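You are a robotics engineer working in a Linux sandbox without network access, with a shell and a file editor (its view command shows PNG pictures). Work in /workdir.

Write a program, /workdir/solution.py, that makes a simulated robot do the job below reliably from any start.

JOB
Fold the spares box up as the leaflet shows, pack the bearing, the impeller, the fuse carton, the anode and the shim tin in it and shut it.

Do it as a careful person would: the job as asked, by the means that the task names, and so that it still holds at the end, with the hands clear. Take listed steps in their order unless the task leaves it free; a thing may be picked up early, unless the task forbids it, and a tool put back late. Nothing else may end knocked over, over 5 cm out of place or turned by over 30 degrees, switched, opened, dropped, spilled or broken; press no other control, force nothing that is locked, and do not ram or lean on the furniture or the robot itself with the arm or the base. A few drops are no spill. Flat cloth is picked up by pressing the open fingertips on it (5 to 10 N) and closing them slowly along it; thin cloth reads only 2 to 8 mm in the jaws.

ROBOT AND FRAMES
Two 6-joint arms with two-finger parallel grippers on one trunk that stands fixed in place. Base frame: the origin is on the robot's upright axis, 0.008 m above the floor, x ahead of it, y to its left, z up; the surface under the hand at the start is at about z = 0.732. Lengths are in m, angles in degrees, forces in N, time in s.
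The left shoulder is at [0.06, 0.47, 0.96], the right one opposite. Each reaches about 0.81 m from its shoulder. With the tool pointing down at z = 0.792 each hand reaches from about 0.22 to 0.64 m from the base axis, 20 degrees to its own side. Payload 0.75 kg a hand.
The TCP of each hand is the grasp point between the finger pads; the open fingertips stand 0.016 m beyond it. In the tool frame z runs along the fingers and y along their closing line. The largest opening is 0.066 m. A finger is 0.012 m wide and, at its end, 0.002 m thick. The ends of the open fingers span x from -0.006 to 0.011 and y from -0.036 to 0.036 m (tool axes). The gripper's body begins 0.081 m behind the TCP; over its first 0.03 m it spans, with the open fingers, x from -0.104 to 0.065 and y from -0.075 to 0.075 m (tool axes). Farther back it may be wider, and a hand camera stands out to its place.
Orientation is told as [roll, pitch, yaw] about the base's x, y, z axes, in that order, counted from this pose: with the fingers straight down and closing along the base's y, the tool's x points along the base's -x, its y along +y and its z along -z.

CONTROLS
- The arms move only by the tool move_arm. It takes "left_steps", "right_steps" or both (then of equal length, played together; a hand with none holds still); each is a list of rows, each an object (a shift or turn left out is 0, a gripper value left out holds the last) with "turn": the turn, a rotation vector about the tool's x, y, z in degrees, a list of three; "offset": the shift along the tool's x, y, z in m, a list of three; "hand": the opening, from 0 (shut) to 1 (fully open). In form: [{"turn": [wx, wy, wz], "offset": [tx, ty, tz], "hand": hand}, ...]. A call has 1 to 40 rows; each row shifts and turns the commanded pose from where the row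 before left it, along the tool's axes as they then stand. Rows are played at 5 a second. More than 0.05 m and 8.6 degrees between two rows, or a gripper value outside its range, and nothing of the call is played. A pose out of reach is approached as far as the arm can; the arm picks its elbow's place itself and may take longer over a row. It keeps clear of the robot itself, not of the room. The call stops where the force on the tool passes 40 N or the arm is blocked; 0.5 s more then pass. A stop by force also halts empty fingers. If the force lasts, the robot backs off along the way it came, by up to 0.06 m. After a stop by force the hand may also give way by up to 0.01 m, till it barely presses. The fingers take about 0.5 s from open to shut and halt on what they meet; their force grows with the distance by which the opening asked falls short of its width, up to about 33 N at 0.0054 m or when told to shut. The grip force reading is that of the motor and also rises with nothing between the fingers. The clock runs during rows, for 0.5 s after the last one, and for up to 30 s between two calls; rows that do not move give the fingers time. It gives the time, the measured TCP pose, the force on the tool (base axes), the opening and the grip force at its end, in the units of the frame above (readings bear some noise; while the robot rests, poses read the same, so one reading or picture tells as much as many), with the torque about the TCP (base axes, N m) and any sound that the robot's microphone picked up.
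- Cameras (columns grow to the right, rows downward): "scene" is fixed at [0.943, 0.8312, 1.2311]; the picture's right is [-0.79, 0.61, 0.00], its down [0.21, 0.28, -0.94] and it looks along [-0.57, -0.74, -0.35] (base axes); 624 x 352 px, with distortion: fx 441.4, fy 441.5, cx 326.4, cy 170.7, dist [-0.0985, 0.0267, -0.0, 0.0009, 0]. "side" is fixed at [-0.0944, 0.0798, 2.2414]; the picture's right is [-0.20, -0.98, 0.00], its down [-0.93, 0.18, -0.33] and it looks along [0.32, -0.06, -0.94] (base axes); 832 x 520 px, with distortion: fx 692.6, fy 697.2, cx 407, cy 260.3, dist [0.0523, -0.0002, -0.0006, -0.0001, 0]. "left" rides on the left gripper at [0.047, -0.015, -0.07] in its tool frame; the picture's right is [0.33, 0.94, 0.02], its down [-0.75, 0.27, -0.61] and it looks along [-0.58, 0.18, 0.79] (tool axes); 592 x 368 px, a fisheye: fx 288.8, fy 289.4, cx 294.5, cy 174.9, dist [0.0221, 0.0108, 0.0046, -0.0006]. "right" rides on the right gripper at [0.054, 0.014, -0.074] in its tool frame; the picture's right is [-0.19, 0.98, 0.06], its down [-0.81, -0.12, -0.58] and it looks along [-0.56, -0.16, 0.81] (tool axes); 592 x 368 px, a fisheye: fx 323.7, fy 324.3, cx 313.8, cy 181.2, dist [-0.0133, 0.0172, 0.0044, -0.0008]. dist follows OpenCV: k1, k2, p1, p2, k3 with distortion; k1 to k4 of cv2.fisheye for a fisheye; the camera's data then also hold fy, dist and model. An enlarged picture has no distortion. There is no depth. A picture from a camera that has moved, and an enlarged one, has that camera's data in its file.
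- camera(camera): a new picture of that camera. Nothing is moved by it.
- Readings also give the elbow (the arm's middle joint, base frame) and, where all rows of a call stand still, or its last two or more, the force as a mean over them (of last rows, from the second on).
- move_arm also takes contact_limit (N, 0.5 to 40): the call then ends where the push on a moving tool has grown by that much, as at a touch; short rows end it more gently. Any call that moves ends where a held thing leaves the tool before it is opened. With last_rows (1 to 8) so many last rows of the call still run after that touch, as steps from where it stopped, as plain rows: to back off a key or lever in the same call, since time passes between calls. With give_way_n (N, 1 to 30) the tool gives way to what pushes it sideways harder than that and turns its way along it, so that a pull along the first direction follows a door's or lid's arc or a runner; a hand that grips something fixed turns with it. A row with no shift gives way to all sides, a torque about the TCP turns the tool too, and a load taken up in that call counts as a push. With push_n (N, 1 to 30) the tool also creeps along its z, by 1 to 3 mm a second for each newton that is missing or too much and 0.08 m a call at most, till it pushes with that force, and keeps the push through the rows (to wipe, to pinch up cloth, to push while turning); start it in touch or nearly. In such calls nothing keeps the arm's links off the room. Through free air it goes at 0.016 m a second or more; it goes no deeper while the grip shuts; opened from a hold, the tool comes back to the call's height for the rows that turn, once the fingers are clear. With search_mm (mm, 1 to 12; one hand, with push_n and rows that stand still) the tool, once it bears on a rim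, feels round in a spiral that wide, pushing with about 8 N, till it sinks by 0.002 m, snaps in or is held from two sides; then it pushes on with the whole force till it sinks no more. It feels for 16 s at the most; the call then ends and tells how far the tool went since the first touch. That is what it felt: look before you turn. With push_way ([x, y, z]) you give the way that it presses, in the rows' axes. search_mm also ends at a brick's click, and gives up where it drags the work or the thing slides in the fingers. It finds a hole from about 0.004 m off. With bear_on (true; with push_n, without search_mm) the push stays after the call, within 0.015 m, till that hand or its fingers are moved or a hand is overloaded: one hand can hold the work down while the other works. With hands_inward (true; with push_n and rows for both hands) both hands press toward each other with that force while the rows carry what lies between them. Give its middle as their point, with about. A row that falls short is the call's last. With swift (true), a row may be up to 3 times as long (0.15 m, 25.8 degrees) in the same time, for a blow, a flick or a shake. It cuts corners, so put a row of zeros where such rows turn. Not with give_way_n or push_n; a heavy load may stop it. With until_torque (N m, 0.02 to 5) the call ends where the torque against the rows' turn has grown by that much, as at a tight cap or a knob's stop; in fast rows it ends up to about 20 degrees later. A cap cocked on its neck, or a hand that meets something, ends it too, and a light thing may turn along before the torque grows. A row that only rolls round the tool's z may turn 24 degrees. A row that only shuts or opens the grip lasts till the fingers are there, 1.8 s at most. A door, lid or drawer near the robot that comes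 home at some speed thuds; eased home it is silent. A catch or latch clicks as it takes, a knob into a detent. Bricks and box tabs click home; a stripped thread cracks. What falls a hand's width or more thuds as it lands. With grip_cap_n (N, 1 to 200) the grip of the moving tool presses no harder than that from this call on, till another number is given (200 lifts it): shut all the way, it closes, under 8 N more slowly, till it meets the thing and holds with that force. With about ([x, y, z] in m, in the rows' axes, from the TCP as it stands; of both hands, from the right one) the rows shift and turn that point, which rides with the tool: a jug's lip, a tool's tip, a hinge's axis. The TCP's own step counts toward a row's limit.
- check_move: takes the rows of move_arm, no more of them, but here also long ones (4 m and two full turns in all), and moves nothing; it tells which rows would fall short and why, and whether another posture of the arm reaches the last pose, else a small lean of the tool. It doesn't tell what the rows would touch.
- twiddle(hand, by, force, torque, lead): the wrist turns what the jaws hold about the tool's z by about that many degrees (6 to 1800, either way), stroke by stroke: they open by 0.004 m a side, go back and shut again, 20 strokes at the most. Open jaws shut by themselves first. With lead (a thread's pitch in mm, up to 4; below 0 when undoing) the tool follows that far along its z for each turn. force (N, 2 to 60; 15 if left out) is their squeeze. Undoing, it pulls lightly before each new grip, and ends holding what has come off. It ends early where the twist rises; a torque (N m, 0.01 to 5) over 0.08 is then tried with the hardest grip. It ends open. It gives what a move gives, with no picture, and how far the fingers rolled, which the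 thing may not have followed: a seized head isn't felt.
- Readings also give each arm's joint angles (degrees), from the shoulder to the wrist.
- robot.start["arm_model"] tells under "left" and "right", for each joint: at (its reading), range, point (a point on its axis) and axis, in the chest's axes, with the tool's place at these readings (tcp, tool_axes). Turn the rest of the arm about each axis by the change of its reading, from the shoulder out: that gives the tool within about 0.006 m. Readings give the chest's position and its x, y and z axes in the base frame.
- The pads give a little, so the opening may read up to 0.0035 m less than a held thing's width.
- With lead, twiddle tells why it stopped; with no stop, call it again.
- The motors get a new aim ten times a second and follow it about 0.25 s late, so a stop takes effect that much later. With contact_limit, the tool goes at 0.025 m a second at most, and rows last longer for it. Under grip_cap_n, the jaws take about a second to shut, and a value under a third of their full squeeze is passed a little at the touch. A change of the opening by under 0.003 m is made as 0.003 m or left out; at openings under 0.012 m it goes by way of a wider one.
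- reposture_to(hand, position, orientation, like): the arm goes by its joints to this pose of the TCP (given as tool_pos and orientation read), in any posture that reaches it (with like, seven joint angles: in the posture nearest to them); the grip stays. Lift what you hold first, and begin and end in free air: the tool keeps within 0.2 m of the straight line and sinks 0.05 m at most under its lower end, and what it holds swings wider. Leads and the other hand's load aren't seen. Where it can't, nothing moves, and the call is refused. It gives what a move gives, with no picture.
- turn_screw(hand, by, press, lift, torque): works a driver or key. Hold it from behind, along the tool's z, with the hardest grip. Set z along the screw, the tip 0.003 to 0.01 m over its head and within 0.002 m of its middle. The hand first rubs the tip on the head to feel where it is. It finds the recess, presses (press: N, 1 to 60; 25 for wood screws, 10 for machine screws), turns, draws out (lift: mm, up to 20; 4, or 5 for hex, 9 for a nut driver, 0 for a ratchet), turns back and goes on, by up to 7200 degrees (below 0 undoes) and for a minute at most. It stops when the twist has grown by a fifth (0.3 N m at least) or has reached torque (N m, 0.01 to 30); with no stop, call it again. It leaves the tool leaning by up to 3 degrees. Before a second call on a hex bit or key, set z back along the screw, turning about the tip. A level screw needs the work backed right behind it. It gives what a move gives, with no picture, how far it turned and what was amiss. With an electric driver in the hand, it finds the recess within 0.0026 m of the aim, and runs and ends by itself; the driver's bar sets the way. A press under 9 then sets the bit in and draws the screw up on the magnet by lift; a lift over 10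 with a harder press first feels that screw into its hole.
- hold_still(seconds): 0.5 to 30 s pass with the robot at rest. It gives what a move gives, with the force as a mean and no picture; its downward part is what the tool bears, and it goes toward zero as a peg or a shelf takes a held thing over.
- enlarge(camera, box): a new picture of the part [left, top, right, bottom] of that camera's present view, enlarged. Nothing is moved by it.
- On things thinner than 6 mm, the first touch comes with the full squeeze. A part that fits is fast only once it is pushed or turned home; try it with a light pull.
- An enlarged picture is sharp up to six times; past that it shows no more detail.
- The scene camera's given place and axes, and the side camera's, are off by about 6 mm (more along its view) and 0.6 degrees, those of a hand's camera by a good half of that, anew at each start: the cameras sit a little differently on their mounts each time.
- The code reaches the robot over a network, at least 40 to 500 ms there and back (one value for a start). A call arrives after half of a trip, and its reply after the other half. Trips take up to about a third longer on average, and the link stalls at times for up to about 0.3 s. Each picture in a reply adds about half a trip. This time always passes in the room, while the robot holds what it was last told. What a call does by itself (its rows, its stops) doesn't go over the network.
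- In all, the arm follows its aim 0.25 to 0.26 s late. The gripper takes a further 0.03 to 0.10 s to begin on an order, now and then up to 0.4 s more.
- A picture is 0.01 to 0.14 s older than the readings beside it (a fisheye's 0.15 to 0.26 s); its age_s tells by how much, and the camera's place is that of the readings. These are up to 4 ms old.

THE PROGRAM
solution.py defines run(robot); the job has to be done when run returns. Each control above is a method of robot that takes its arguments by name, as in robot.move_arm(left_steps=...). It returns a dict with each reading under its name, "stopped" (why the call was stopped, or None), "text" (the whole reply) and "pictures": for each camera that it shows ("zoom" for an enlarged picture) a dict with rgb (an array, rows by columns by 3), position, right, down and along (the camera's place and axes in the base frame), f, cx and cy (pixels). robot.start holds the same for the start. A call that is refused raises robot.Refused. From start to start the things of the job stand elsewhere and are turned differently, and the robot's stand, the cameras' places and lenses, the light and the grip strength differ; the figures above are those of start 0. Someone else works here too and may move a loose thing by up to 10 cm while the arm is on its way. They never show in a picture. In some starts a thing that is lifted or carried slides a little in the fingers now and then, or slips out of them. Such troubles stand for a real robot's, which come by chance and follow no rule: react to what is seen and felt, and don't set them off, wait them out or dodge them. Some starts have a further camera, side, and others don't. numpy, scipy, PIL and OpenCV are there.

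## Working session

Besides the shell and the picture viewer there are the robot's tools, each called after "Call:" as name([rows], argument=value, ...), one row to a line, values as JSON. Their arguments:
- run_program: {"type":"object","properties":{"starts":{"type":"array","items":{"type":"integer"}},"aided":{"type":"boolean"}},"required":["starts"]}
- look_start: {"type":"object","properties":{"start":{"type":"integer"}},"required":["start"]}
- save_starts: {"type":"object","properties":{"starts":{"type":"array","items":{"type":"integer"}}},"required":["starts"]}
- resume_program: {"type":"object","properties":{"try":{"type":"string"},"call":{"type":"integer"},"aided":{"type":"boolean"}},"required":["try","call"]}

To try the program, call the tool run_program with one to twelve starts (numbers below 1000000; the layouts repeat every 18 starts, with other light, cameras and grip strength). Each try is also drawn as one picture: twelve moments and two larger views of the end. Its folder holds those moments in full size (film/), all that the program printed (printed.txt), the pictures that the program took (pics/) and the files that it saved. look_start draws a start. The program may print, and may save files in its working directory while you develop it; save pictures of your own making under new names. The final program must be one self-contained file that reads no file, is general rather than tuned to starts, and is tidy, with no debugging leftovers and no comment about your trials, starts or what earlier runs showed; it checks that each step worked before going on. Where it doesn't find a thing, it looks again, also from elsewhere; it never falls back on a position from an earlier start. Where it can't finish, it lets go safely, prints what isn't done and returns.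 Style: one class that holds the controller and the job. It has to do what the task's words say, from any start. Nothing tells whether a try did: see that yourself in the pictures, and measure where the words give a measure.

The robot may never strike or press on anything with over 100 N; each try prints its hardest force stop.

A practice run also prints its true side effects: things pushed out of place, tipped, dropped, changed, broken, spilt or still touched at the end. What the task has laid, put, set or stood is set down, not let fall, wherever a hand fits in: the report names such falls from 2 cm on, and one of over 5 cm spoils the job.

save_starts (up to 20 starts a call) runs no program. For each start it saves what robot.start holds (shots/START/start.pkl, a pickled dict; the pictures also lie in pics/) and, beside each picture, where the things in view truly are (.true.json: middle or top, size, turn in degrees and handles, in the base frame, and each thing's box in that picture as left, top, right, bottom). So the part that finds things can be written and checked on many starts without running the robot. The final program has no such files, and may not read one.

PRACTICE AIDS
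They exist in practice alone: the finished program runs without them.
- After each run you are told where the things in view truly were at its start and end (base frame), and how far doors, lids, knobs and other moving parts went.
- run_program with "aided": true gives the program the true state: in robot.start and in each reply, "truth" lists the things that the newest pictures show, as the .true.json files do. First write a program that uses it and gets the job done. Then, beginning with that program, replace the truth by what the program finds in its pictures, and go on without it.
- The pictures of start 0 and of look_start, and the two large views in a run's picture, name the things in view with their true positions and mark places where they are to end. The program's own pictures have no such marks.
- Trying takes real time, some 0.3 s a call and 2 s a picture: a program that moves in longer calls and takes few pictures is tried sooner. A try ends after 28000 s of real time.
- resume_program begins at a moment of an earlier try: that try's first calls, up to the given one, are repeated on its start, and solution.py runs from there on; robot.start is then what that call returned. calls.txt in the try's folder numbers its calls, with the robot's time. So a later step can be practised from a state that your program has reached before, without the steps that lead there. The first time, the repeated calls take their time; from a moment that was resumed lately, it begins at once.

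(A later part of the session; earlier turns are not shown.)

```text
truly, at the start (base frame, m): spares box middle [0.326, -0.085, 0.741], turned 2.0 degrees; bearing middle [0.323, -0.407, 0.749], turned 136.0 degrees; spares box inside top [0.325, -0.083, 0.742], turned 2.0 degrees; impeller middle [0.4, -0.387, 0.75], turned 66.0 degrees; fuse carton middle [0.491, -0.452, 0.749], turned -120.0 degrees; anode middle [0.455, 0.272, 0.749], turned -22.0 degrees; shim tin middle [0.552, 0.154, 0.749], turned -145.0 degrees; spares box back wall middle [0.321, 0.022, 0.741], turned to -0.0 degrees (shut 90.0, open 0.0); spares box left back ear middle [0.2, 0.016, 0.741], turned to 0.0 degrees (shut 90.0, open 0.0); spares box left side middle [0.204, -0.09, 0.741], turned to 0.0 degrees (shut 90.0, open 0.0); spares box lid middle [0.317, 0.122, 0.741], turned to 0.0 degrees (shut 90.0, open 0.0); spares box left lid wing middle [0.206, 0.121, 0.741], turned to 0.0 degrees (shut 90.0, open 0.0); spares box right back ear middle [0.442, 0.026, 0.741], turned to 0.0 degrees (shut 90.0, open 0.0); spares box right side middle [0.447, -0.079, 0.741], turned to 0.0 degrees (shut 90.0, open 0.0); spares box right lid wing middle [0.427, 0.13, 0.741], turned to 0.0 degrees (shut 90.0, open 0.0); spares box front wall middle [0.33, -0.191, 0.741], turned to -0.0 degrees (shut 90.0, open 0.0)
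truly, at the end (base frame, m): spares box middle [0.357, -0.011, 0.741], turned -6.0 degrees; bearing middle [0.303, -0.037, 0.752], turned -172.0 degrees; spares box inside top [0.357, -0.009, 0.742], turned -6.0 degrees; impeller middle [0.403, -0.047, 0.753], turned 159.0 degrees; fuse carton middle [0.311, 0.027, 0.752], turned -81.0 degrees; anode middle [0.354, -0.014, 0.752], turned -96.0 degrees; shim tin middle [0.41, 0.019, 0.752], turned 26.0 degrees; spares box wall top middle [0.348, -0.089, 0.79], turned to 89.4 degrees (shut 90.0, open 0.0); spares box front wall middle [0.348, -0.092, 0.765], turned to 89.4 degrees (shut 90.0, open 0.0); spares box inner wall middle [0.349, -0.085, 0.766], turned to 89.7 degrees (shut 90.0, open 0.0); spares box left front ear middle [0.281, -0.082, 0.766], turned to 89.6 degrees (shut 90.0, open 0.0); spares box lid flap middle [0.349, -0.08, 0.768], turned to 86.5 degrees (shut 90.0, open 0.0); spares box right front ear middle [0.416, -0.095, 0.766], turned to 89.6 degrees (shut 90.0, open 0.0); spares box left back ear middle [0.296, 0.075, 0.765], turned to 89.4 degrees (shut 90.0, open 0.0); spares box back wall middle [0.365, 0.072, 0.765], turned to 87.5 degrees (shut 90.0, open 0.0); leaflet middle [0.604, -0.139, 0.872], turned -93.0 degrees
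truly, parts that move: spares box back wall turns from 90 (shut) to 0 (open) degrees: -0 at the start, -0.1 to 90.9 on the way, 87.5 at the end; spares box left back ear turns from 90 (shut) to 0 (open) degrees: 0 at the start, -27.9 to 172 on the way, 89.4 at the end; spares box left side turns from 90 (shut) to 0 (open) degrees: 0 at the start, 0 to 146.9 on the way, 89.3 at the end; spares box lid turns from 90 (shut) to 0 (open) degrees: 0 at the start, -2.4 to 93.2 on the way, 93.2 at the end; spares box left lid wing turns from 90 (shut) to 0 (open) degrees: 0 at the start, 0 to 172 on the way, 95.7 at the end; spares box right back ear turns from 90 (shut) to 0 (open) degrees: 0 at the start, -3.1 to 172 on the way, 89.5 at the end; spares box right side turns from 90 (shut) to 0 (open) degrees: 0 at the start, 0 to 136.1 on the way, 89.3 at the end; spares box right lid wing turns from 90 (shut) to 0 (open) degrees: 0 at the start, 0 to 172 on the way, 93.3 at the end
A try to roll the front wall over and lock its tabs failed: the inner wall has not come along
The box is packed and shut.

start 401: the program ran to its end; ended at 1723 s after 598 calls; force stops 0; side effects: none; picture: runs/138_start401/film.png
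truly, at the start (base frame, m): spares box middle [0.363, -0.234, 0.745], turned 7.0 degrees; bearing middle [0.649, -0.39, 0.754], turned 46.0 degrees; spares box inside top [0.363, -0.232, 0.747], turned 7.0 degrees; impeller middle [0.48, 0.186, 0.754], turned -111.0 degrees; fuse carton middle [0.401, 0.303, 0.754], turned 103.0 degrees; anode middle [0.519, -0.41, 0.753], turned -55.0 degrees; shim tin middle [0.447, -0.489, 0.754], turned 22.0 degrees; spares box lid middle [0.338, -0.028, 0.745], turned to 0.0 degrees (shut 90.0, open 0.0); spares box left lid wing middle [0.227, -0.039, 0.745], turned to 0.0 degrees (shut 90.0, open 0.0); spares box lid flap middle [0.326, 0.068, 0.745], turned to 0.0 degrees (shut 90.0, open 0.0); spares box back wall middle [0.35, -0.128, 0.745], turned to -0.0 degrees (shut 90.0, open 0.0); spares box left back ear middle [0.23, -0.144, 0.745], turned to 0.0 degrees (shut 90.0, open 0.0); spares box right lid wing middle [0.447, -0.011, 0.745], turned to 0.0 degrees (shut 90.0, open 0.0); spares box wall top middle [0.38, -0.367, 0.745], turned to -0.0 degrees (shut 90.0, open 0.0); spares box front wall middle [0.376, -0.339, 0.745], turned to -0.0 degrees (shut 90.0, open 0.0); spares box inner wall middle [0.383, -0.394, 0.745], turned to -0.0 degrees (shut 90.0, open 0.0)
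truly, at the end (base frame, m): spares box middle [0.346, -0.11, 0.745], turned -11.0 degrees; bearing middle [0.291, -0.132, 0.757], turned -150.0 degrees; spares box inside top [0.347, -0.108, 0.747], turned -11.0 degrees; impeller middle [0.305, -0.063, 0.757], turned -146.0 degrees; fuse carton middle [0.404, -0.092, 0.757], turned -86.0 degrees; anode middle [0.385, -0.152, 0.756], turned 19.0 degrees; shim tin middle [0.351, -0.11, 0.757], turned 168.0 degrees; spares box wall top middle [0.332, -0.187, 0.794], turned to 89.2 degrees (shut 90.0, open 0.0); spares box front wall middle [0.331, -0.19, 0.77], turned to 89.4 degrees (shut 90.0, open 0.0); spares box inner wall middle [0.332, -0.183, 0.77], turned to 90.0 degrees (shut 90.0, open 0.0); spares box lid flap middle [0.333, -0.179, 0.773], turned to 86.9 degrees (shut 90.0, open 0.0); spares box right front ear middle [0.398, -0.199, 0.77], turned to 89.6 degrees (shut 90.0, open 0.0); spares box left front ear middle [0.265, -0.174, 0.77], turned to 89.6 degrees (shut 90.0, open 0.0); spares box lid middle [0.348, -0.103, 0.794], turned to 92.8 degrees (shut 90.0, open 0.0); spares box right lid wing middle [0.437, -0.123, 0.775], turned to 92.2 degrees (shut 90.0, open 0.0); spares box right side middle [0.442, -0.128, 0.77], turned to 89.3 degrees (shut 90.0, open 0.0)
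truly, parts that move: spares box lid turns from 90 (shut) to 0 (open) degrees: 0 at the start, -2.3 to 92.8 on the way, 92.8 at the end; spares box left lid wing turns from 90 (shut) to 0 (open) degrees: 0 at the start, 0 to 172 on the way, 92.9 at the end; spares box lid flap turns from 90 (shut) to 0 (open) degrees: 0 at the start, -29.6 to 114.3 on the way, 86.9 at the end; spares box back wall turns from 90 (shut) to 0 (open) degrees: -0 at the start, -0.2 to 90.9 on the way, 87.5 at the end; spares box left back ear turns from 90 (shut) to 0 (open) degrees: 0 at the start, -39.9 to 172 on the way, 89.4 at the end; spares box right lid wing turns from 90 (shut) to 0 (open) degrees: 0 at the start, 0 to 172 on the way, 92.2 at the end; spares box wall top turns from 90 (shut) to 0 (open) degrees: -0 at the start, -0 to 98 on the way, 89.2 at the end; spares box front wall turns from 90 (shut) to 0 (open) degrees: -0 at the start, -0.1 to 91.4 on the way, 89.4 at the end
The box is packed and shut.

start 402: the program ran to its end; ended at 1716 s after 632 calls; force stops 1, the hardest at 40 N; side effects: none; picture: runs/138_start402/film.png
truly, at the start (base frame, m): spares box middle [0.365, -0.108, 0.746], turned 14.0 degrees; bearing middle [0.356, -0.343, 0.754], turned -179.0 degrees; spares box inside top [0.364, -0.106, 0.747], turned 14.0 degrees; impeller middle [0.464, 0.384, 0.755], turned -5.0 degrees; fuse carton middle [0.505, -0.292, 0.754], turned 50.0 degrees; anode middle [0.504, -0.368, 0.754], turned -78.0 degrees; shim tin middle [0.583, 0.241, 0.754], turned 171.0 degrees; spares box lid middle [0.315, 0.093, 0.746], turned to 0.0 degrees (shut 90.0, open 0.0); spares box right lid wing middle [0.422, 0.123, 0.746],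 turned to 0.0 degrees (shut 90.0, open 0.0); spares box lid flap middle [0.292, 0.187, 0.746], turned to 0.0 degrees (shut 90.0, open 0.0); spares box inner wall middle [0.403, -0.265, 0.746], turned to -0.0 degrees (shut 90.0, open 0.0); spares box back wall middle [0.339, -0.005, 0.746], turned to -0.0 degrees (shut 90.0, open 0.0); spares box wall top middle [0.397, -0.238, 0.746], turned to -0.0 degrees (shut 90.0, open 0.0); spares box left lid wing middle [0.207, 0.07, 0.746], turned to 0.0 degrees (shut 90.0, open 0.0); spares box front wall middle [0.39, -0.211, 0.746], turned to -0.0 degrees (shut 90.0, open 0.0); spares box right back ear middle [0.457, 0.024, 0.746], turned to 0.0 degrees (shut 90.0, open 0.0)
truly, at the end (base frame, m): spares box middle [0.383, -0.077, 0.746], turned 4.0 degrees; bearing middle [0.338, -0.11, 0.757], turned -100.0 degrees; spares box inside top [0.383, -0.075, 0.747], turned 4.0 degrees; impeller middle [0.335, -0.047, 0.758], turned -75.0 degrees; fuse carton middle [0.432, -0.094, 0.757], turned 109.0 degrees; anode middle [0.377, -0.077, 0.757], turned -85.0 degrees; shim tin middle [0.431, -0.035, 0.757], turned -167.0 degrees; spares box wall top middle [0.389, -0.155, 0.795], turned to 88.9 degrees (shut 90.0, open 0.0); spares box left front ear middle [0.321, -0.16, 0.771], turned to 89.6 degrees (shut 90.0, open 0.0); spares box front wall middle [0.389, -0.158, 0.77], turned to 89.4 degrees (shut 90.0, open 0.0); spares box inner wall middle [0.388, -0.151, 0.771], turned to 90.2 degrees (shut 90.0, open 0.0); spares box lid flap middle [0.388, -0.147, 0.774], turned to 87.2 degrees (shut 90.0, open 0.0); spares box right front ear middle [0.456, -0.15, 0.771], turned to 89.6 degrees (shut 90.0, open 0.0);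 spares box left lid wing middle [0.292, -0.079, 0.776], turned to 92.3 degrees (shut 90.0, open 0.0); spares box left side middle [0.287, -0.083, 0.77], turned to 89.2 degrees (shut 90.0, open 0.0); spares box lid middle [0.383, -0.07, 0.795], turned to 92.5 degrees (shut 90.0, open 0.0)
truly, parts that move: spares box lid turns from 90 (shut) to 0 (open) degrees: 0 at the start, -1.7 to 92.5 on the way, 92.5 at the end; spares box right lid wing turns from 90 (shut) to 0 (open) degrees: 0 at the start, 0 to 172 on the way, 93.2 at the end; spares box lid flap turns from 90 (shut) to 0 (open) degrees: 0 at the start, -19.7 to 110.6 on the way, 87.2 at the end; spares box inner wall turns from 90 (shut) to 0 (open) degrees: -0 at the start, -0.9 to 109.8 on the way, 90.2 at the end; spares box back wall turns from 90 (shut) to 0 (open) degrees: -0 at the start, -0.1 to 90.9 on the way, 87.5 at the end; spares box wall top turns from 90 (shut) to 0 (open) degrees: -0 at the start, -0 to 97.3 on the way, 88.9 at the end; spares box left lid wing turns from 90 (shut) to 0 (open) degrees: 0 at the start, 0 to 172 on the way, 92.3 at the end; spares box front wall turns from 90 (shut) to 0 (open) degrees: -0 at the start, -0.1 to 91.4 on the way, 89.4 at the end
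A try to lift the near side failed: stopped in row 1 (right hand): the force on the tool passed its limit at 40 N (the readings are from after the stop); the commanded pose is now the measured one
A try to pack the shim tin failed: stopped in row 4 (left hand): the held thing left the tool; the commanded pose is now the measured one
The box is packed and shut.

start 403: the program ran to its end; ended at 1915 s after 611 calls; force stops 0; side effects: none; picture: runs/138_start403/film.png
truly, at the start (base frame, m): spares box middle [0.342, -0.163, 0.736], turned 1.0 degrees; bearing middle [0.292, 0.259, 0.745], turned -64.0 degrees; spares box inside top [0.342, -0.161, 0.738], turned 1.0 degrees; impeller middle [0.545, 0.281, 0.745], turned -51.0 degrees; fuse carton middle [0.301, -0.493, 0.745], turned -4.0 degrees; anode middle [0.406, -0.549, 0.744], turned -177.0 degrees; shim tin middle [0.391, -0.405, 0.745], turned 110.0 degrees; spares box back wall middle [0.339, -0.057, 0.736], turned to -0.0 degrees (shut 90.0, open 0.0); spares box left back ear middle [0.219, -0.06, 0.736], turned to 0.0 degrees (shut 90.0, open 0.0); spares box lid middle [0.337, 0.044, 0.736], turned to 0.0 degrees (shut 90.0, open 0.0); spares box left lid wing middle [0.226, 0.045, 0.736], turned to 0.0 degrees (shut 90.0, open 0.0); spares box left side middle [0.221, -0.166, 0.736], turned to 0.0 degrees (shut 90.0, open 0.0); spares box lid flap middle [0.334, 0.141, 0.736], turned to 0.0 degrees (shut 90.0, open 0.0); spares box right back ear middle [0.46, -0.054, 0.736], turned to 0.0 degrees (shut 90.0, open 0.0); spares box right lid wing middle [0.448, 0.05, 0.736], turned to 0.0 degrees (shut 90.0, open 0.0); spares box inner wall middle [0.346, -0.324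, 0.736], turned to -0.0 degrees (shut 90.0, open 0.0)
truly, at the end (base frame, m): spares box middle [0.368, -0.085, 0.736], turned -1.0 degrees; bearing middle [0.317, -0.05, 0.748], turned 26.0 degrees; spares box inside top [0.368, -0.083, 0.738], turned -1.0 degrees; impeller middle [0.367, -0.084, 0.748], turned 0.0 degrees; fuse carton middle [0.315, -0.118, 0.748], turned 29.0 degrees; anode middle [0.417, -0.112, 0.747], turned 89.0 degrees; shim tin middle [0.418, -0.051, 0.748], turned 46.0 degrees; spares box wall top middle [0.367, -0.163, 0.786], turned to 88.8 degrees (shut 90.0, open 0.0); spares box left front ear middle [0.3, -0.163, 0.761], turned to 89.6 degrees (shut 90.0, open 0.0); spares box front wall middle [0.367, -0.167, 0.761], turned to 89.4 degrees (shut 90.0, open 0.0); spares box inner wall middle [0.367, -0.16, 0.762], turned to 90.3 degrees (shut 90.0, open 0.0); spares box lid flap middle [0.367, -0.155, 0.764], turned to 86.7 degrees (shut 90.0, open 0.0); spares box right front ear middle [0.434, -0.164, 0.761], turned to 89.6 degrees (shut 90.0, open 0.0); spares box lid middle [0.368, -0.078, 0.785], turned to 93.0 degrees (shut 90.0, open 0.0); spares box left lid wing middle [0.277, -0.08, 0.766], turned to 93.3 degrees (shut 90.0, open 0.0); spares box left side middle [0.271, -0.084, 0.761], turned to 89.3 degrees (shut 90.0, open 0.0)
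truly, parts that move: spares box back wall turns from 90 (shut) to 0 (open) degrees: -0 at the start, -0.2 to 90.9 on the way, 87.5 at the end; spares box left back ear turns from 90 (shut) to 0 (open) degrees: 0 at the start, -10.5 to 172 on the way, 89.5 at the end; spares box lid turns from 90 (shut) to 0 (open) degrees: 0 at the start, -1.6 to 93 on the way, 93 at the end; spares box left lid wing turns from 90 (shut) to 0 (open) degrees: 0 at the start, 0 to 172 on the way, 93.3 at the end; spares box left side turns from 90 (shut) to 0 (open) degrees: 0 at the start, 0 to 139.6 on the way, 89.3 at the end; spares box lid flap turns from 90 (shut) to 0 (open) degrees: 0 at the start, -29.3 to 114.1 on the way, 86.7 at the end; spares box right back ear turns from 90 (shut) to 0 (open) degrees: 0 at the start, -8.6 to 172 on the way, 89.7 at the end; spares box right lid wing turns from 90 (shut) to 0 (open) degrees: 0 at the start, 0 to 172 on the way, 92.7 at the end
The box is packed and shut.

start 404: the program ran to its end; ended at 1900 s after 697 calls; force stops 0; side effects: none; picture: runs/138_start404/film.png
truly, at the start (base frame, m): spares box middle [0.253, -0.146, 0.733], turned -4.0 degrees; bearing middle [0.284, -0.447, 0.742], turned 117.0 degrees; spares box inside top [0.253, -0.144, 0.735], turned -4.0 degrees; impeller middle [0.387, 0.228, 0.742], turned 144.0 degrees; fuse carton middle [0.586, 0.069, 0.742], turned 133.0 degrees; anode middle [0.372, -0.484, 0.741], turned 162.0 degrees; shim tin middle [0.352, -0.605, 0.742], turned -105.0 degrees; spares box back wall middle [0.261, -0.04, 0.733], turned to -0.0 degrees (shut 90.0, open 0.0); spares box right back ear middle [0.381, -0.049, 0.733], turned to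 0.0 degrees (shut 90.0, open 0.0); spares box lid middle [0.268, 0.061, 0.733], turned to 0.0 degrees (shut 90.0, open 0.0); spares box right lid wing middle [0.379, 0.056, 0.733], turned to 0.0 degrees (shut 90.0, open 0.0); spares box right side middle [0.374, -0.154, 0.733], turned to 0.0 degrees (shut 90.0, open 0.0); spares box left back ear middle [0.14, -0.032, 0.733], turned to 0.0 degrees (shut 90.0, open 0.0); spares box left lid wing middle [0.158, 0.072, 0.733], turned to 0.0 degrees (shut 90.0, open 0.0); spares box left side middle [0.132, -0.137, 0.733], turned to 0.0 degrees (shut 90.0, open 0.0); spares box lid flap middle [0.275, 0.157, 0.733], turned to 0.0 degrees (shut 90.0, open 0.0)
truly, at the end (base frame, m): spares box middle [0.339, 0.008, 0.733], turned 5.0 degrees; bearing middle [0.295, -0.026, 0.745], turned 172.0 degrees; spares box inside top [0.339, 0.01, 0.735], turned 5.0 degrees; impeller middle [0.284, 0.037, 0.745], turned -11.0 degrees; fuse carton middle [0.381, 0.05, 0.745], turned 110.0 degrees; anode middle [0.336, 0.019, 0.744], turned 95.0 degrees; shim tin middle [0.388, -0.016, 0.745], turned -6.0 degrees; leaflet middle [0.542, -0.246, 0.864], turned -102.0 degrees; spares box back wall middle [0.331, 0.091, 0.758], turned to 87.5 degrees (shut 90.0, open 0.0); spares box wall top middle [0.346, -0.07, 0.783], turned to 86.2 degrees (shut 90.0, open 0.0); spares box right back ear middle [0.4, 0.093, 0.758], turned to 89.4 degrees (shut 90.0, open 0.0); spares box left back ear middle [0.262, 0.08, 0.758], turned to 89.4 degrees (shut 90.0, open 0.0); spares box left front ear middle [0.279, -0.076, 0.758], turned to 89.6 degrees (shut 90.0, open 0.0); spares box front wall middle [0.346, -0.073, 0.758], turned to 89.4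 degrees (shut 90.0, open 0.0); spares box inner wall middle [0.346, -0.066, 0.759], turned to 92.9 degrees (shut 90.0, open 0.0); spares box lid flap middle [0.345, -0.062, 0.764], turned to 87.6 degrees (shut 90.0, open 0.0)
truly, parts that move: spares box back wall turns from 90 (shut) to 0 (open) degrees: -0 at the start, -0.3 to 90.9 on the way, 87.5 at the end; spares box right back ear turns from 90 (shut) to 0 (open) degrees: 0 at the start, -18.8 to 172 on the way, 89.4 at the end; spares box lid turns from 90 (shut) to 0 (open) degrees: 0 at the start, -3 to 92 on the way, 92 at the end; spares box right lid wing turns from 90 (shut) to 0 (open) degrees: 0 at the start, 0 to 172 on the way, 93.2 at the end; spares box right side turns from 90 (shut) to 0 (open) degrees: 0 at the start, 0 to 143.2 on the way, 89.1 at the end; spares box left back ear turns from 90 (shut) to 0 (open) degrees: 0 at the start, -27.9 to 172 on the way, 89.4 at the end; spares box left lid wing turns from 90 (shut) to 0 (open) degrees: 0 at the start, 0 to 172 on the way, 91.9 at the end; spares box left side turns from 90 (shut) to 0 (open) degrees: 0 at the start, 0 to 147 on the way, 89.1 at the end
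The box is packed and shut.

start 405: the program ran to its end; ended at 1971 s after 665 calls; force stops 0; side effects: none; picture: runs/138_start405/film.png
truly, at the start (base frame, m): spares box middle [0.381, -0.103, 0.747], turned 21.0 degrees; bearing middle [0.384, -0.399, 0.755], turned 77.0 degrees; spares box inside top [0.38, -0.101, 0.748], turned 21.0 degrees; impeller middle [0.495, -0.364, 0.756], turned 123.0 degrees; fuse carton middle [0.675, -0.428, 0.755], turned -122.0 degrees; anode middle [0.54, 0.221, 0.755], turned 127.0 degrees; shim tin middle [0.339, 0.292, 0.755], turned -120.0 degrees; spares box inner wall middle [0.438, -0.254, 0.747], turned to -0.0 degrees (shut 90.0, open 0.0); spares box wall top middle [0.428, -0.228, 0.747], turned to -0.0 degrees (shut 90.0, open 0.0); spares box front wall middle [0.418, -0.202, 0.747], turned to -0.0 degrees (shut 90.0, open 0.0); spares box right front ear middle [0.532, -0.161, 0.747], turned to -0.0 degrees (shut 90.0, open 0.0); spares box left front ear middle [0.305, -0.246, 0.747], turned to -0.0 degrees (shut 90.0, open 0.0); spares box lid middle [0.308, 0.091, 0.747], turned to 0.0 degrees (shut 90.0, open 0.0); spares box left lid wing middle [0.203, 0.055, 0.747], turned to 0.0 degrees (shut 90.0, open 0.0); spares box back wall middle [0.343, -0.003, 0.747], turned to -0.0 degrees (shut 90.0, open 0.0); spares box lid flap middle [0.274, 0.182, 0.747], turned to 0.0 degrees (shut 90.0, open 0.0)
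truly, at the end (base frame, m): spares box middle [0.352, -0.117, 0.747], turned -3.0 degrees; bearing middle [0.3, -0.146, 0.758], turned 148.0 degrees; spares box inside top [0.352, -0.115, 0.748], turned -3.0 degrees; impeller middle [0.348, -0.117, 0.759], turned 87.0 degrees; fuse carton middle [0.301, -0.083, 0.758], turned 72.0 degrees; anode middle [0.404, -0.089, 0.758], turned 101.0 degrees; shim tin middle [0.4, -0.153, 0.758], turned 132.0 degrees; spares box wall top middle [0.348, -0.195, 0.796], turned to 89.5 degrees (shut 90.0, open 0.0); spares box front wall middle [0.348, -0.199, 0.771], turned to 89.4 degrees (shut 90.0, open 0.0); spares box left front ear middle [0.28, -0.192, 0.771], turned to 89.6 degrees (shut 90.0, open 0.0); spares box inner wall middle [0.348, -0.192, 0.772], turned to 89.6 degrees (shut 90.0, open 0.0); spares box lid flap middle [0.348, -0.187, 0.773], turned to 86.4 degrees (shut 90.0, open 0.0); spares box right front ear middle [0.415, -0.199, 0.771], turned to 89.6 degrees (shut 90.0, open 0.0); spares box lid middle [0.352, -0.11, 0.794], turned to 93.3 degrees (shut 90.0, open 0.0); spares box left lid wing middle [0.262, -0.108, 0.776], turned to 94.5 degrees (shut 90.0, open 0.0); spares box left side middle [0.255, -0.112, 0.771], turned to 89.4 degrees (shut 90.0, open 0.0)
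truly, parts that move: spares box inner wall turns from 90 (shut) to 0 (open) degrees: -0 at the start, -1.4 to 111.2 on the way, 89.6 at the end; spares box wall top turns from 90 (shut) to 0 (open) degrees: -0 at the start, -0 to 97.4 on the way, 89.5 at the end; spares box front wall turns from 90 (shut) to 0 (open) degrees: -0 at the start, -0.1 to 91.3 on the way, 89.4 at the end; spares box right front ear turns from 90 (shut) to 0 (open) degrees: -0 at the start, -5.3 to 172 on the way, 89.6 at the end; spares box left front ear turns from 90 (shut) to 0 (open) degrees: -0 at the start, -40.3 to 172 on the way, 89.6 at the end; spares box lid turns from 90 (shut) to 0 (open) degrees: 0 at the start, -1.6 to 93.3 on the way, 93.3 at the end; spares box left lid wing turns from 90 (shut) to 0 (open) degrees: 0 at the start, 0 to 172 on the way, 94.5 at the end; spares box back wall turns from 90 (shut) to 0 (open) degrees: -0 at the start, -0 to 90.9 on the way, 87.5 at the end
The box is packed and shut.

start 411: the program ran to its end; ended at 1791 s after 601 calls; force stops 0; side effects: none; picture: runs/138_start411/film.png
truly, at the start (base frame, m): spares box middle [0.429, -0.098, 0.733], turned 5.0 degrees; bearing middle [0.593, 0.247, 0.742], turned -52.0 degrees; spares box inside top [0.429, -0.096, 0.734], turned 5.0 degrees; impeller middle [0.462, -0.418, 0.742], turned -2.0 degrees; fuse carton middle [0.596, -0.444, 0.741], turned 59.0 degrees; anode middle [0.417, 0.316, 0.741], turned -91.0 degrees; shim tin middle [0.769, -0.365, 0.742], turned 4.0 degrees; spares box left lid wing middle [0.3, 0.102, 0.733], turned to 0.0 degrees (shut 90.0, open 0.0); spares box lid middle [0.411, 0.108, 0.733], turned to 0.0 degrees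 (shut 90.0, open 0.0); spares box left back ear middle [0.299, -0.003, 0.733], turned to 0.0 degrees (shut 90.0, open 0.0); spares box back wall middle [0.42, 0.008, 0.733], turned to -0.0 degrees (shut 90.0, open 0.0); spares box inner wall middle [0.443, -0.259, 0.733], turned to -0.0 degrees (shut 90.0, open 0.0); spares box wall top middle [0.441, -0.232, 0.733], turned to -0.0 degrees (shut 90.0, open 0.0); spares box left front ear middle [0.318, -0.216, 0.733], turned to -0.0 degrees (shut 90.0, open 0.0); spares box front wall middle [0.439, -0.204, 0.733], turned to -0.0 degrees (shut 90.0, open 0.0); spares box lid flap middle [0.402, 0.205, 0.733], turned to 0.0 degrees (shut 90.0, open 0.0)
truly, at the end (base frame, m): spares box middle [0.394, -0.084, 0.733], turned -6.0 degrees; bearing middle [0.351, -0.047, 0.745], turned -78.0 degrees; spares box inside top [0.394, -0.082, 0.734], turned -6.0 degrees; impeller middle [0.339, -0.112, 0.745], turned 6.0 degrees; fuse carton middle [0.436, -0.113, 0.744], turned 25.0 degrees; anode middle [0.404, -0.075, 0.744], turned 113.0 degrees; shim tin middle [0.445, -0.054, 0.744], turned 107.0 degrees; spares box wall top middle [0.386, -0.162, 0.782], turned to 88.9 degrees (shut 90.0, open 0.0); spares box left front ear middle [0.319, -0.155, 0.758], turned to 89.6 degrees (shut 90.0, open 0.0); spares box front wall middle [0.386, -0.165, 0.758], turned to 89.4 degrees (shut 90.0, open 0.0); spares box inner wall middle [0.387, -0.158, 0.758], turned to 90.3 degrees (shut 90.0, open 0.0); spares box lid flap middle [0.387, -0.154, 0.761], turned to 87.0 degrees (shut 90.0, open 0.0); spares box right front ear middle [0.453, -0.168, 0.758], turned to 89.6 degrees (shut 90.0, open 0.0); spares box lid middle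 [0.395, -0.077, 0.782], turned to 92.7 degrees (shut 90.0, open 0.0); spares box left lid wing middle [0.304, -0.071, 0.763], turned to 94.1 degrees (shut 90.0, open 0.0); spares box left side middle [0.297, -0.074, 0.758], turned to 89.2 degrees (shut 90.0, open 0.0)
truly, parts that move: spares box left lid wing turns from 90 (shut) to 0 (open) degrees: 0 at the start, 0 to 172 on the way, 94.1 at the end; spares box lid turns from 90 (shut) to 0 (open) degrees: 0 at the start, -3.6 to 92.7 on the way, 92.7 at the end; spares box left back ear turns from 90 (shut) to 0 (open) degrees: 0 at the start, -42.2 to 172 on the way, 89.4 at the end; spares box back wall turns from 90 (shut) to 0 (open) degrees: -0 at the start, -0 to 91 on the way, 87.4 at the end; spares box inner wall turns from 90 (shut) to 0 (open) degrees: -0 at the start, -0.5 to 109.9 on the way, 90.3 at the end; spares box wall top turns from 90 (shut) to 0 (open) degrees: -0 at the start, -0 to 97.6 on the way, 88.9 at the end; spares box left front ear turns from 90 (shut) to 0 (open) degrees: -0 at the start, -42.2 to 172 on the way, 89.6 at the end; spares box front wall turns from 90 (shut) to 0 (open) degrees: -0 at the start, -0.1 to 91.3 on the way, 89.4 at the end
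The box is packed and shut.

start 413: the program ran to its end; ended at 1698 s after 627 calls; force stops 0; side effects: none; picture: runs/138_start413/film.png
truly, at the start (base frame, m): spares box middle [0.376, -0.005, 0.741], turned 34.0 degrees; bearing middle [0.573, -0.204, 0.749], turned -115.0 degrees; spares box inside top [0.375, -0.004, 0.742], turned 34.0 degrees; impeller middle [0.519, -0.247, 0.75], turned 106.0 degrees; fuse carton middle [0.298, 0.371, 0.749], turned 139.0 degrees; anode middle [0.687, -0.178, 0.749], turned 86.0 degrees; shim tin middle [0.43, 0.346, 0.749], turned 0.0 degrees; spares box back wall middle [0.316, 0.083, 0.741], turned to -0.0 degrees (shut 90.0, open 0.0); spares box right back ear middle [0.416, 0.15, 0.741], turned to 0.0 degrees (shut 90.0, open 0.0); spares box lid middle [0.259, 0.166, 0.741], turned to 0.0 degrees (shut 90.0, open 0.0); spares box right lid wing middle [0.349, 0.231, 0.741], turned to 0.0 degrees (shut 90.0, open 0.0); spares box right side middle [0.476, 0.063, 0.741], turned to 0.0 degrees (shut 90.0, open 0.0); spares box left back ear middle [0.216, 0.014, 0.741], turned to 0.0 degrees (shut 90.0, open 0.0); spares box left lid wing middle [0.166, 0.106, 0.741], turned to 0.0 degrees (shut 90.0, open 0.0); spares box lid flap middle [0.205, 0.246, 0.741], turned to 0.0 degrees (shut 90.0, open 0.0); leaflet middle [0.607, 0.132, 0.872], turned -58.0 degrees
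truly, at the end (base frame, m): spares box middle [0.395, -0.036, 0.741], turned 2.0 degrees; bearing middle [0.347, -0.07, 0.752], turned 74.0 degrees; spares box inside top [0.395, -0.034, 0.742], turned 2.0 degrees; impeller middle [0.342, -0.005, 0.753], turned 46.0 degrees; fuse carton middle [0.441, -0.008, 0.752], turned -58.0 degrees; anode middle [0.395, -0.035, 0.752], turned 90.0 degrees; shim tin middle [0.447, -0.068, 0.752], turned 58.0 degrees; spares box wall top middle [0.397, -0.115, 0.79], turned to 89.5 degrees (shut 90.0, open 0.0); spares box left front ear middle [0.33, -0.116, 0.765], turned to 89.6 degrees (shut 90.0, open 0.0); spares box front wall middle [0.397, -0.118, 0.765], turned to 89.4 degrees (shut 90.0, open 0.0); spares box inner wall middle [0.397, -0.111, 0.766], turned to 89.6 degrees (shut 90.0, open 0.0); spares box lid flap middle [0.397, -0.106, 0.77], turned to 87.2 degrees (shut 90.0, open 0.0); spares box right front ear middle [0.464, -0.113, 0.765], turned to 89.6 degrees (shut 90.0, open 0.0); spares box left back ear middle [0.324, 0.04, 0.765], turned to 89.4 degrees (shut 90.0, open 0.0); spares box back wall middle [0.392, 0.047, 0.765], turned to 87.4 degrees (shut 90.0, open 0.0); leaflet middle [0.614, 0.137, 0.872], turned -59.0 degrees
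truly, parts that move: spares box back wall turns from 90 (shut) to 0 (open) degrees: -0 at the start, -0 to 90.9 on the way, 87.4 at the end; spares box right back ear turns from 90 (shut) to 0 (open) degrees: 0 at the start, -12.9 to 172 on the way, 89.4 at the end; spares box lid turns from 90 (shut) to 0 (open) degrees: 0 at the start, -1.7 to 92.4 on the way, 92.4 at the end; spares box right lid wing turns from 90 (shut) to 0 (open) degrees: 0 at the start, -0.3 to 172 on the way, 91.5 at the end; spares box right side turns from 90 (shut) to 0 (open) degrees: 0 at the start, 0 to 140.8 on the way, 90.2 at the end; spares box left back ear turns from 90 (shut) to 0 (open) degrees: 0 at the start, -28.7 to 172 on the way, 89.4 at the end; spares box left lid wing turns from 90 (shut) to 0 (open) degrees: 0 at the start, 0 to 172 on the way, 92.3 at the end; spares box lid flap turns from 90 (shut) to 0 (open) degrees: 0 at the start, -42 to 109.2 on the way, 87.2 at the end
The box is packed and shut.

start 431: the program ran to its end; ended at 1702 s after 612 calls; force stops 0; side effects: none; picture: runs/138_start431/film.png
truly, at the start (base frame, m): spares box middle [0.376, -0.005, 0.748], turned 34.0 degrees; bearing middle [0.573, -0.204, 0.757], turned -115.0 degrees; spares box inside top [0.375, -0.004, 0.75], turned 34.0 degrees; impeller middle [0.519, -0.247, 0.757], turned 106.0 degrees; fuse carton middle [0.298, 0.371, 0.757], turned 139.0 degrees; anode middle [0.687, -0.178, 0.756], turned 86.0 degrees; shim tin middle [0.43, 0.346, 0.757], turned 0.0 degrees; spares box front wall middle [0.436, -0.093, 0.748], turned to -0.0 degrees (shut 90.0, open 0.0); spares box wall top middle [0.452, -0.116, 0.748], turned to -0.0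 degrees (shut 90.0, open 0.0); spares box left front ear middle [0.337, -0.162, 0.748], turned to -0.0 degrees (shut 90.0, open 0.0); spares box inner wall middle [0.467, -0.139, 0.748], turned to -0.0 degrees (shut 90.0, open 0.0); spares box back wall middle [0.316, 0.083, 0.748], turned to -0.0 degrees (shut 90.0, open 0.0); spares box right back ear middle [0.416, 0.15, 0.748], turned to 0.0 degrees (shut 90.0, open 0.0); spares box lid middle [0.259, 0.166, 0.748], turned to 0.0 degrees (shut 90.0, open 0.0); spares box left side middle [0.276, -0.073, 0.748], turned to 0.0 degrees (shut 90.0, open 0.0); spares box right lid wing middle [0.349, 0.231, 0.748], turned to 0.0 degrees (shut 90.0, open 0.0)
truly, at the end (base frame, m): spares box middle [0.378, -0.033, 0.748], turned 5.0 degrees; bearing middle [0.331, -0.068, 0.76], turned 105.0 degrees; spares box inside top [0.378, -0.031, 0.75], turned 5.0 degrees; impeller middle [0.326, -0.006, 0.76], turned 49.0 degrees; fuse carton middle [0.42, 0.009, 0.76], turned -71.0 degrees; anode middle [0.381, -0.032, 0.759], turned 93.0 degrees; shim tin middle [0.429, -0.062, 0.76], turned 61.0 degrees; spares box wall top middle [0.385, -0.111, 0.797], turned to 90.1 degrees (shut 90.0, open 0.0); spares box left front ear middle [0.318, -0.117, 0.773], turned to 89.6 degrees (shut 90.0, open 0.0); spares box front wall middle [0.385, -0.115, 0.773], turned to 89.4 degrees (shut 90.0, open 0.0); spares box inner wall middle [0.385, -0.108, 0.773], turned to 89.1 degrees (shut 90.0, open 0.0); spares box lid flap middle [0.384, -0.103, 0.776], turned to 86.8 degrees (shut 90.0, open 0.0); spares box right front ear middle [0.452, -0.105, 0.773], turned to 89.6 degrees (shut 90.0, open 0.0); spares box back wall middle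 [0.371, 0.049, 0.773], turned to 87.5 degrees (shut 90.0, open 0.0); spares box left back ear middle [0.302, 0.039, 0.773], turned to 89.4 degrees (shut 90.0, open 0.0); spares box left side middle [0.282, -0.042, 0.773], turned to 89.3 degrees (shut 90.0, open 0.0)
truly, parts that move: spares box front wall turns from 90 (shut) to 0 (open) degrees: -0 at the start, -0.4 to 91.4 on the way, 89.4 at the end; spares box wall top turns from 90 (shut) to 0 (open) degrees: -0 at the start, -0 to 97.7 on the way, 90.1 at the end; spares box left front ear turns from 90 (shut) to 0 (open) degrees: -0 at the start, -18.9 to 172 on the way, 89.6 at the end; spares box inner wall turns from 90 (shut) to 0 (open) degrees: -0 at the start, -0.4 to 111.1 on the way, 89.1 at the end; spares box back wall turns from 90 (shut) to 0 (open) degrees: -0 at the start, -0 to 90.9 on the way, 87.5 at the end; spares box right back ear turns from 90 (shut) to 0 (open) degrees: 0 at the start, -16.4 to 172 on the way, 89.4 at the end; spares box lid turns from 90 (shut) to 0 (open) degrees: 0 at the start, -1.6 to 92.8 on the way, 92.8 at the end; spares box left side turns from 90 (shut) to 0 (open) degrees: 0 at the start, 0 to 143.2 on the way, 89.3 at the end
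The box is packed and shut.
```

```bash
cd /workdir && python3 - <<'E'
from PIL import Image, ImageDraw
import glob
fs=sorted(glob.glob('runs/138_start*/film.png'))
print(Image.open(fs[0]).size)
E
ls runs/138_start402 runs/138_start402/film; cat runs/138_start402/printed.txt
```

```text
(1280, 1000)
runs/138_start402:
calls.txt
film
film.png
pics
printed.txt
solution.py

runs/138_start402/film:
00_0s.png
01_53s.png
02_95s.png
03_177s.png
04_282s.png
05_400s.png
06_556s.png
07_783s.png
08_1028s.png
09_1273s.png
10_1492s.png
11_1716s.png
A try to lift the near side failed: stopped in row 1 (right hand): the force on the tool passed its limit at 40 N (the readings are from after the stop); the commanded pose is now the measured one
A try to pack the shim tin failed: stopped in row 4 (left hand): the held thing left the tool; the commanded pose is now the measured one
The box is packed and shut.
```

View /workdir/runs/138_start402/film.png

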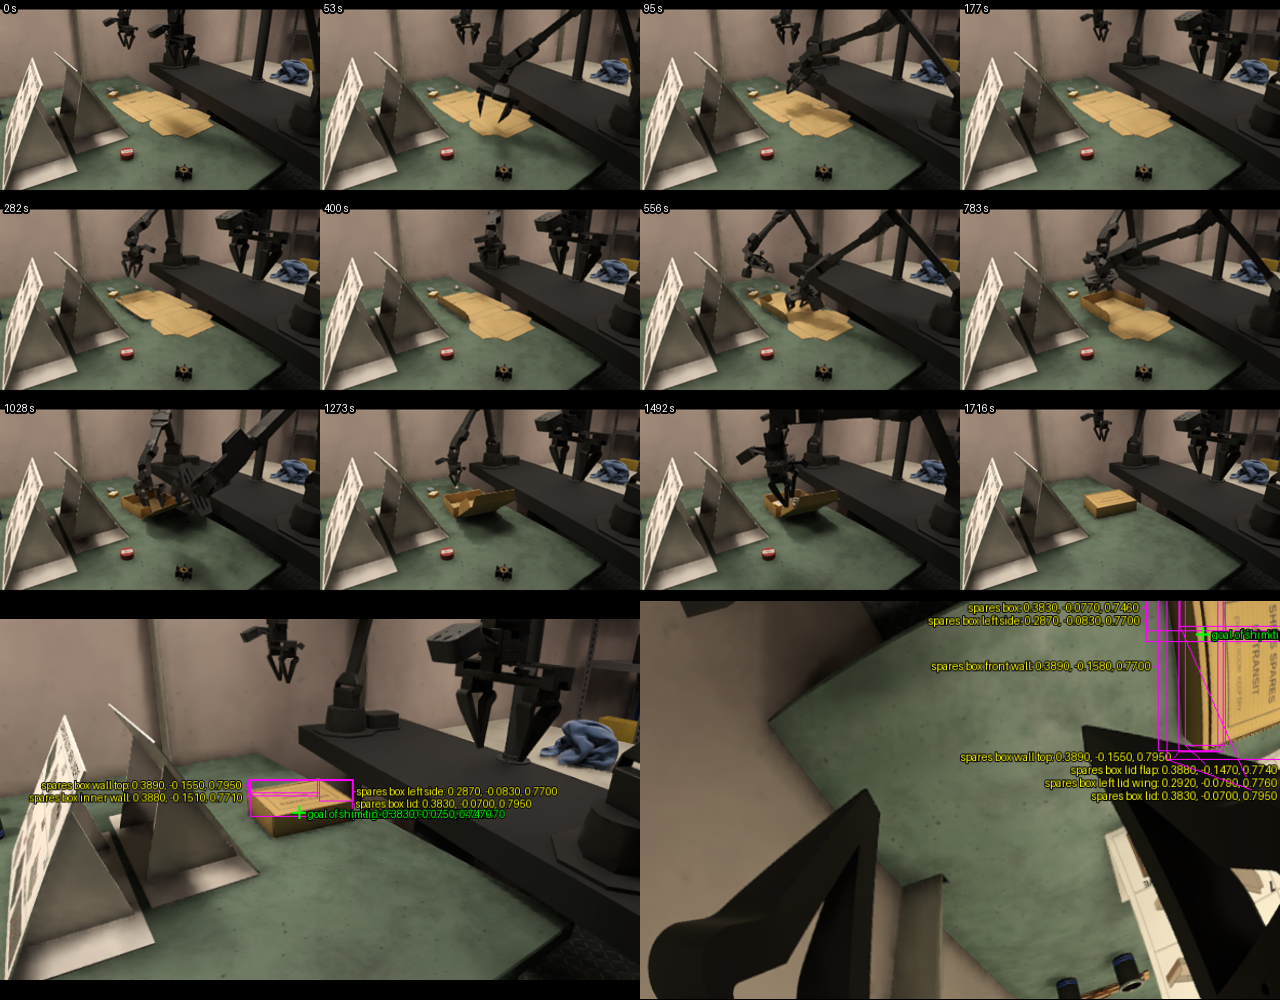

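```bash
cd /workdir && cat > dev/ends.py <<'E'
import sys,glob
from PIL import Image, ImageDraw
ds=sorted(glob.glob(f'runs/{sys.argv[1]}_start*'))
M=Image.new('RGB',(4*480,3*280))
for i,d in enumerate(ds):
    f=sorted(glob.glob(d+'/film/*.png'))[-1]
    im=Image.open(f).convert('RGB').resize((480,271))
    ImageDraw.Draw(im).text((4,4),d,fill='yellow')
    M.paste(im,(i%4*480,i//4*280))
M.save('/tmp/m.png')
E
python3 dev/ends.py 138
```

```text
(no output)
```

View /tmp/m.png

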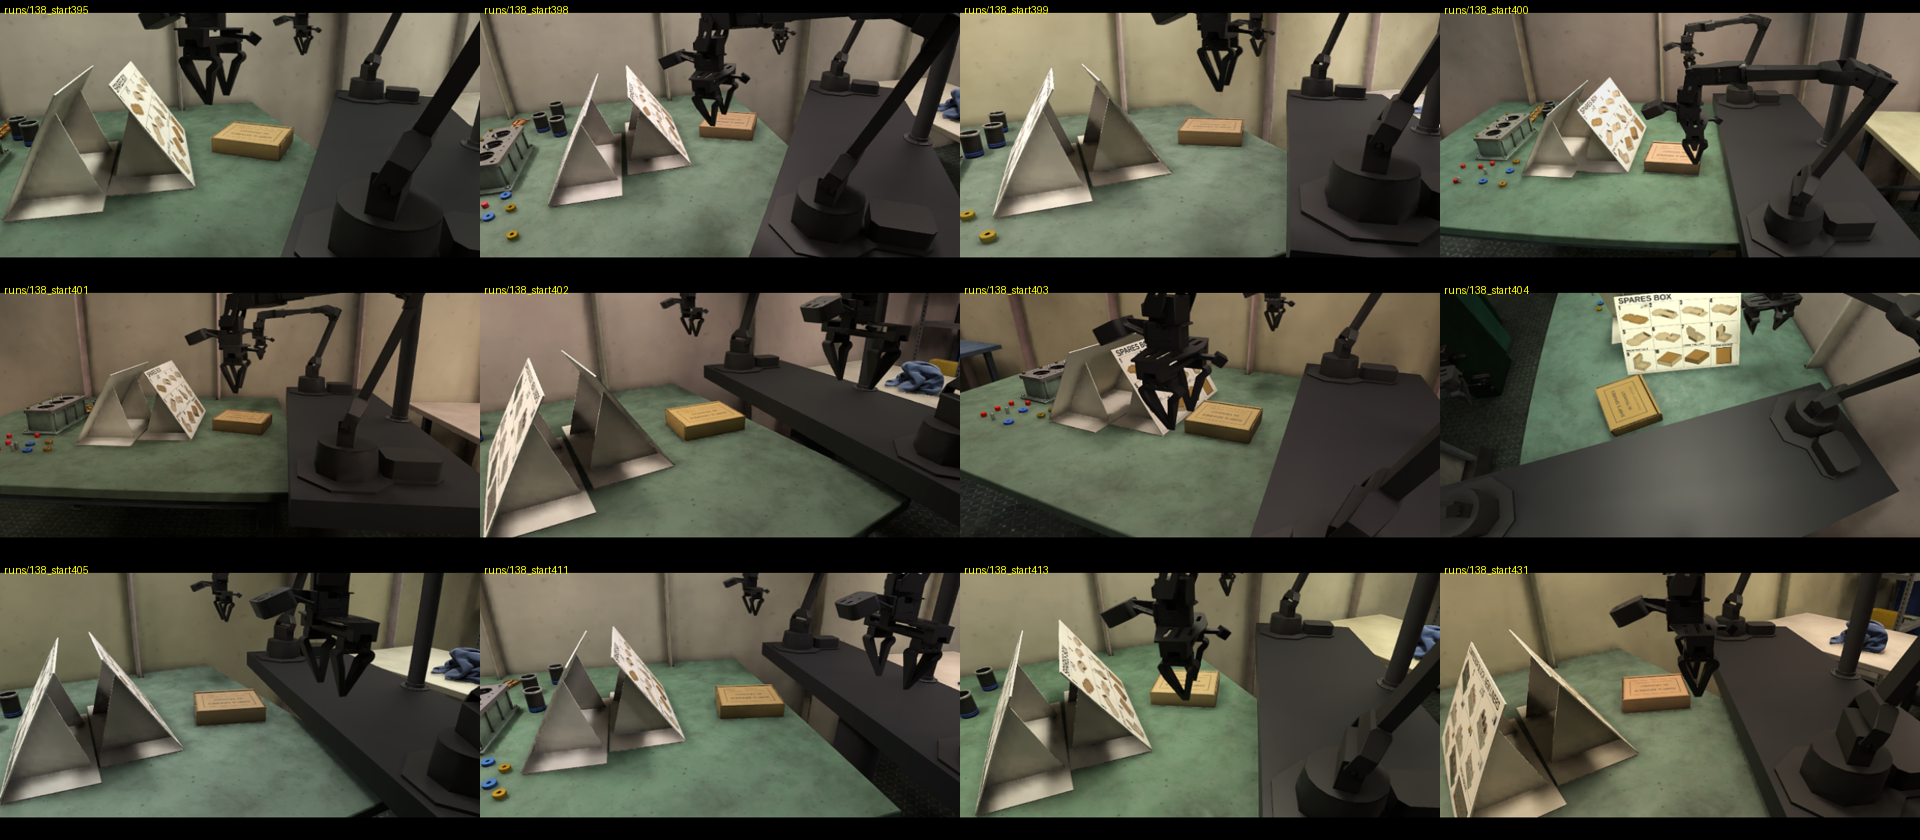

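```bash
cd /workdir && cmp solution.py solution_138.py && echo same && python3 - <<'E'
import ast,re,collections
s=open('solution.py').read()
t=ast.parse(s)
words=collections.Counter(re.findall(r'[A-Za-z_]\w*',s))
names=[]
for n in ast.walk(t):
    if isinstance(n,(ast.FunctionDef,ast.ClassDef)): names.append(n.name)
    elif isinstance(n,ast.Name) and isinstance(n.ctx,ast.Store): names.append(n.id)
    elif isinstance(n,ast.Attribute) and isinstance(n.ctx,ast.Store): names.append(n.attr)
    elif isinstance(n,ast.alias): names.append(n.asname or n.name)
print('unused:',sorted({n for n in names if words[n]<2}))
print('classes:',[n.name for n in ast.walk(t) if isinstance(n,ast.ClassDef)])
print('longest line',max(map(len,s.splitlines())))
E
grep -nE "print\(|open\(|pickle|truth|imwrite|\.save|TODO|debug|trial|earlier run|start [0-9]" solution.py; sed -n 1,30p solution.py; tail -75 solution.py
```

```text
same
unused: ['__init__']
classes: ['SparesBox']
longest line 128
1265:        for trial in range(40):
1266:            x, y, angle = (trial > 1) * self.random.normal(0, [45, 45, 10])
1267:            self.box, self.angles = box @ at(x, y) @ rz(angle), before if trial % 2 else {**before, **expected}
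1271:            fits.append((self.fit_box(pictures, expected, (10, 4, 2)) - .03 * min(trial, 2), self.box, self.angles))
1272:            if fits[-1][0] > .88 - .01 * trial:
2076:        print(f"A try to {task} failed: {trouble}")
2085:        print("Not done: " + "; ".join(step[0] for step in steps) if steps else "The box is packed and shut.")
"""Fold the spares box, pack the five spares in it and shut it.

Lengths are in mm and angles in degrees, except in the calls to the robot.
Box frame: origin in the middle of the base panel, +X away from the robot, +Y toward the lid.
Hand frame: origin between the fingertips, z toward the wrist, y along the closing line.
"""
import time
from collections import namedtuple
from contextlib import suppress
from itertools import compress, product

import cv2
import numpy as np
from scipy.ndimage import map_coordinates
from scipy.optimize import least_squares
from scipy.spatial import cKDTree
from scipy.spatial.transform import Rotation

LEFT, RIGHT = HANDS = ("left", "right")
OTHER = {LEFT: RIGHT, RIGHT: LEFT}
SIDES = {1: "far", -1: "near"}


def require(condition, complaint):
    if not condition:
        raise RuntimeError(complaint)


# ---------------------------------------------------------------- geometry

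            require(any(self.tuck_flap(eased) for _ in range(4)), "the flap has not gone in")
        except RuntimeError:
            self.angles.update(AJAR)
            raise
        finally:
            self.busy = None
            self.go(LEFT, at(0, [20, 110], [40, 70]) @ self.aimed(LEFT))

    # ------------------------------------------------------------ the job

    def set_down(self, hand):
        """Lower a hand till it is just over the top, or stays behind its aim because something bears its load."""
        with suppress(RuntimeError):
            while self.aimed(hand)[2, 3] > max(9, self.reached(hand)[2, 3] - 7):
                self.go(hand, self.within_reach(hand, at(z=-6) @ self.aimed(hand)))

    def let_go(self):
        """Set down a spare that is held, open both hands and take them out of the box."""
        self.busy, load, self.load = None, self.load, None
        for hand in HANDS:
            self.set_press(hand, 0)
            squeezing = self.reply[hand + "_grip_force"] > 2
            if load and squeezing and 15 < self.opening(hand) < 60:
                self.set_down(hand)
            if load or squeezing or self.opening(hand) < 22:
                self.grip(hand, self.opening(hand) + 24)
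            self.rise(hand, 75)

    def steps(self):
        """What is to be done, and how."""
        def both(task, step, *hand):
            return [(task.format(name), step, g, *hand) for g, name in SIDES.items()]

        return [("find the blank", self.fetch_blank),
                *both("fold up the {} side", self.fold_side),
                *both("fold in the {} front ear", self.fold_ear, RIGHT),
                ("raise the front wall", self.raise_front_wall),
                ("roll the front wall over and lock its tabs", self.lock_front_wall),
                *both("fold in the {} back ear", self.fold_ear, LEFT),
                ("raise the back wall", self.raise_back_wall),
                *both("fold in the {} wing", self.fold_wing),
                ("fold in the flap", self.fold_flap),
                *[("pack the " + name, self.pack, name) for name in SPARES],
                ("shut the lid", self.shut)]

    def attempt(self, task, step, *arguments):
        """Try a step a few times, looking at the box anew after each failure."""
        for retry in range(5):
            try:
                if retry:
                    self.let_go()
                if retry and self.surveyed:
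                    self.look(LEFT if "lid" in self.loose else RIGHT)
                self.loose = []
                step(*arguments)
                return True
            except (RuntimeError, self.robot.Refused) as trouble:
                self.report(task, trouble)
        return False

    def report(self, task, trouble):
        print(f"A try to {task} failed: {trouble}")

    def work(self):
        steps = self.steps()
        while steps and self.attempt(*steps[0]):
            steps.pop(0)
        self.attempt("let go", self.let_go)
        for hand in RIGHT, LEFT:
            self.attempt(f"park the {hand} hand", self.park, hand)
        print("Not done: " + "; ".join(step[0] for step in steps) if steps else "The box is packed and shut.")


def run(robot):
    SparesBox(robot).work()
```

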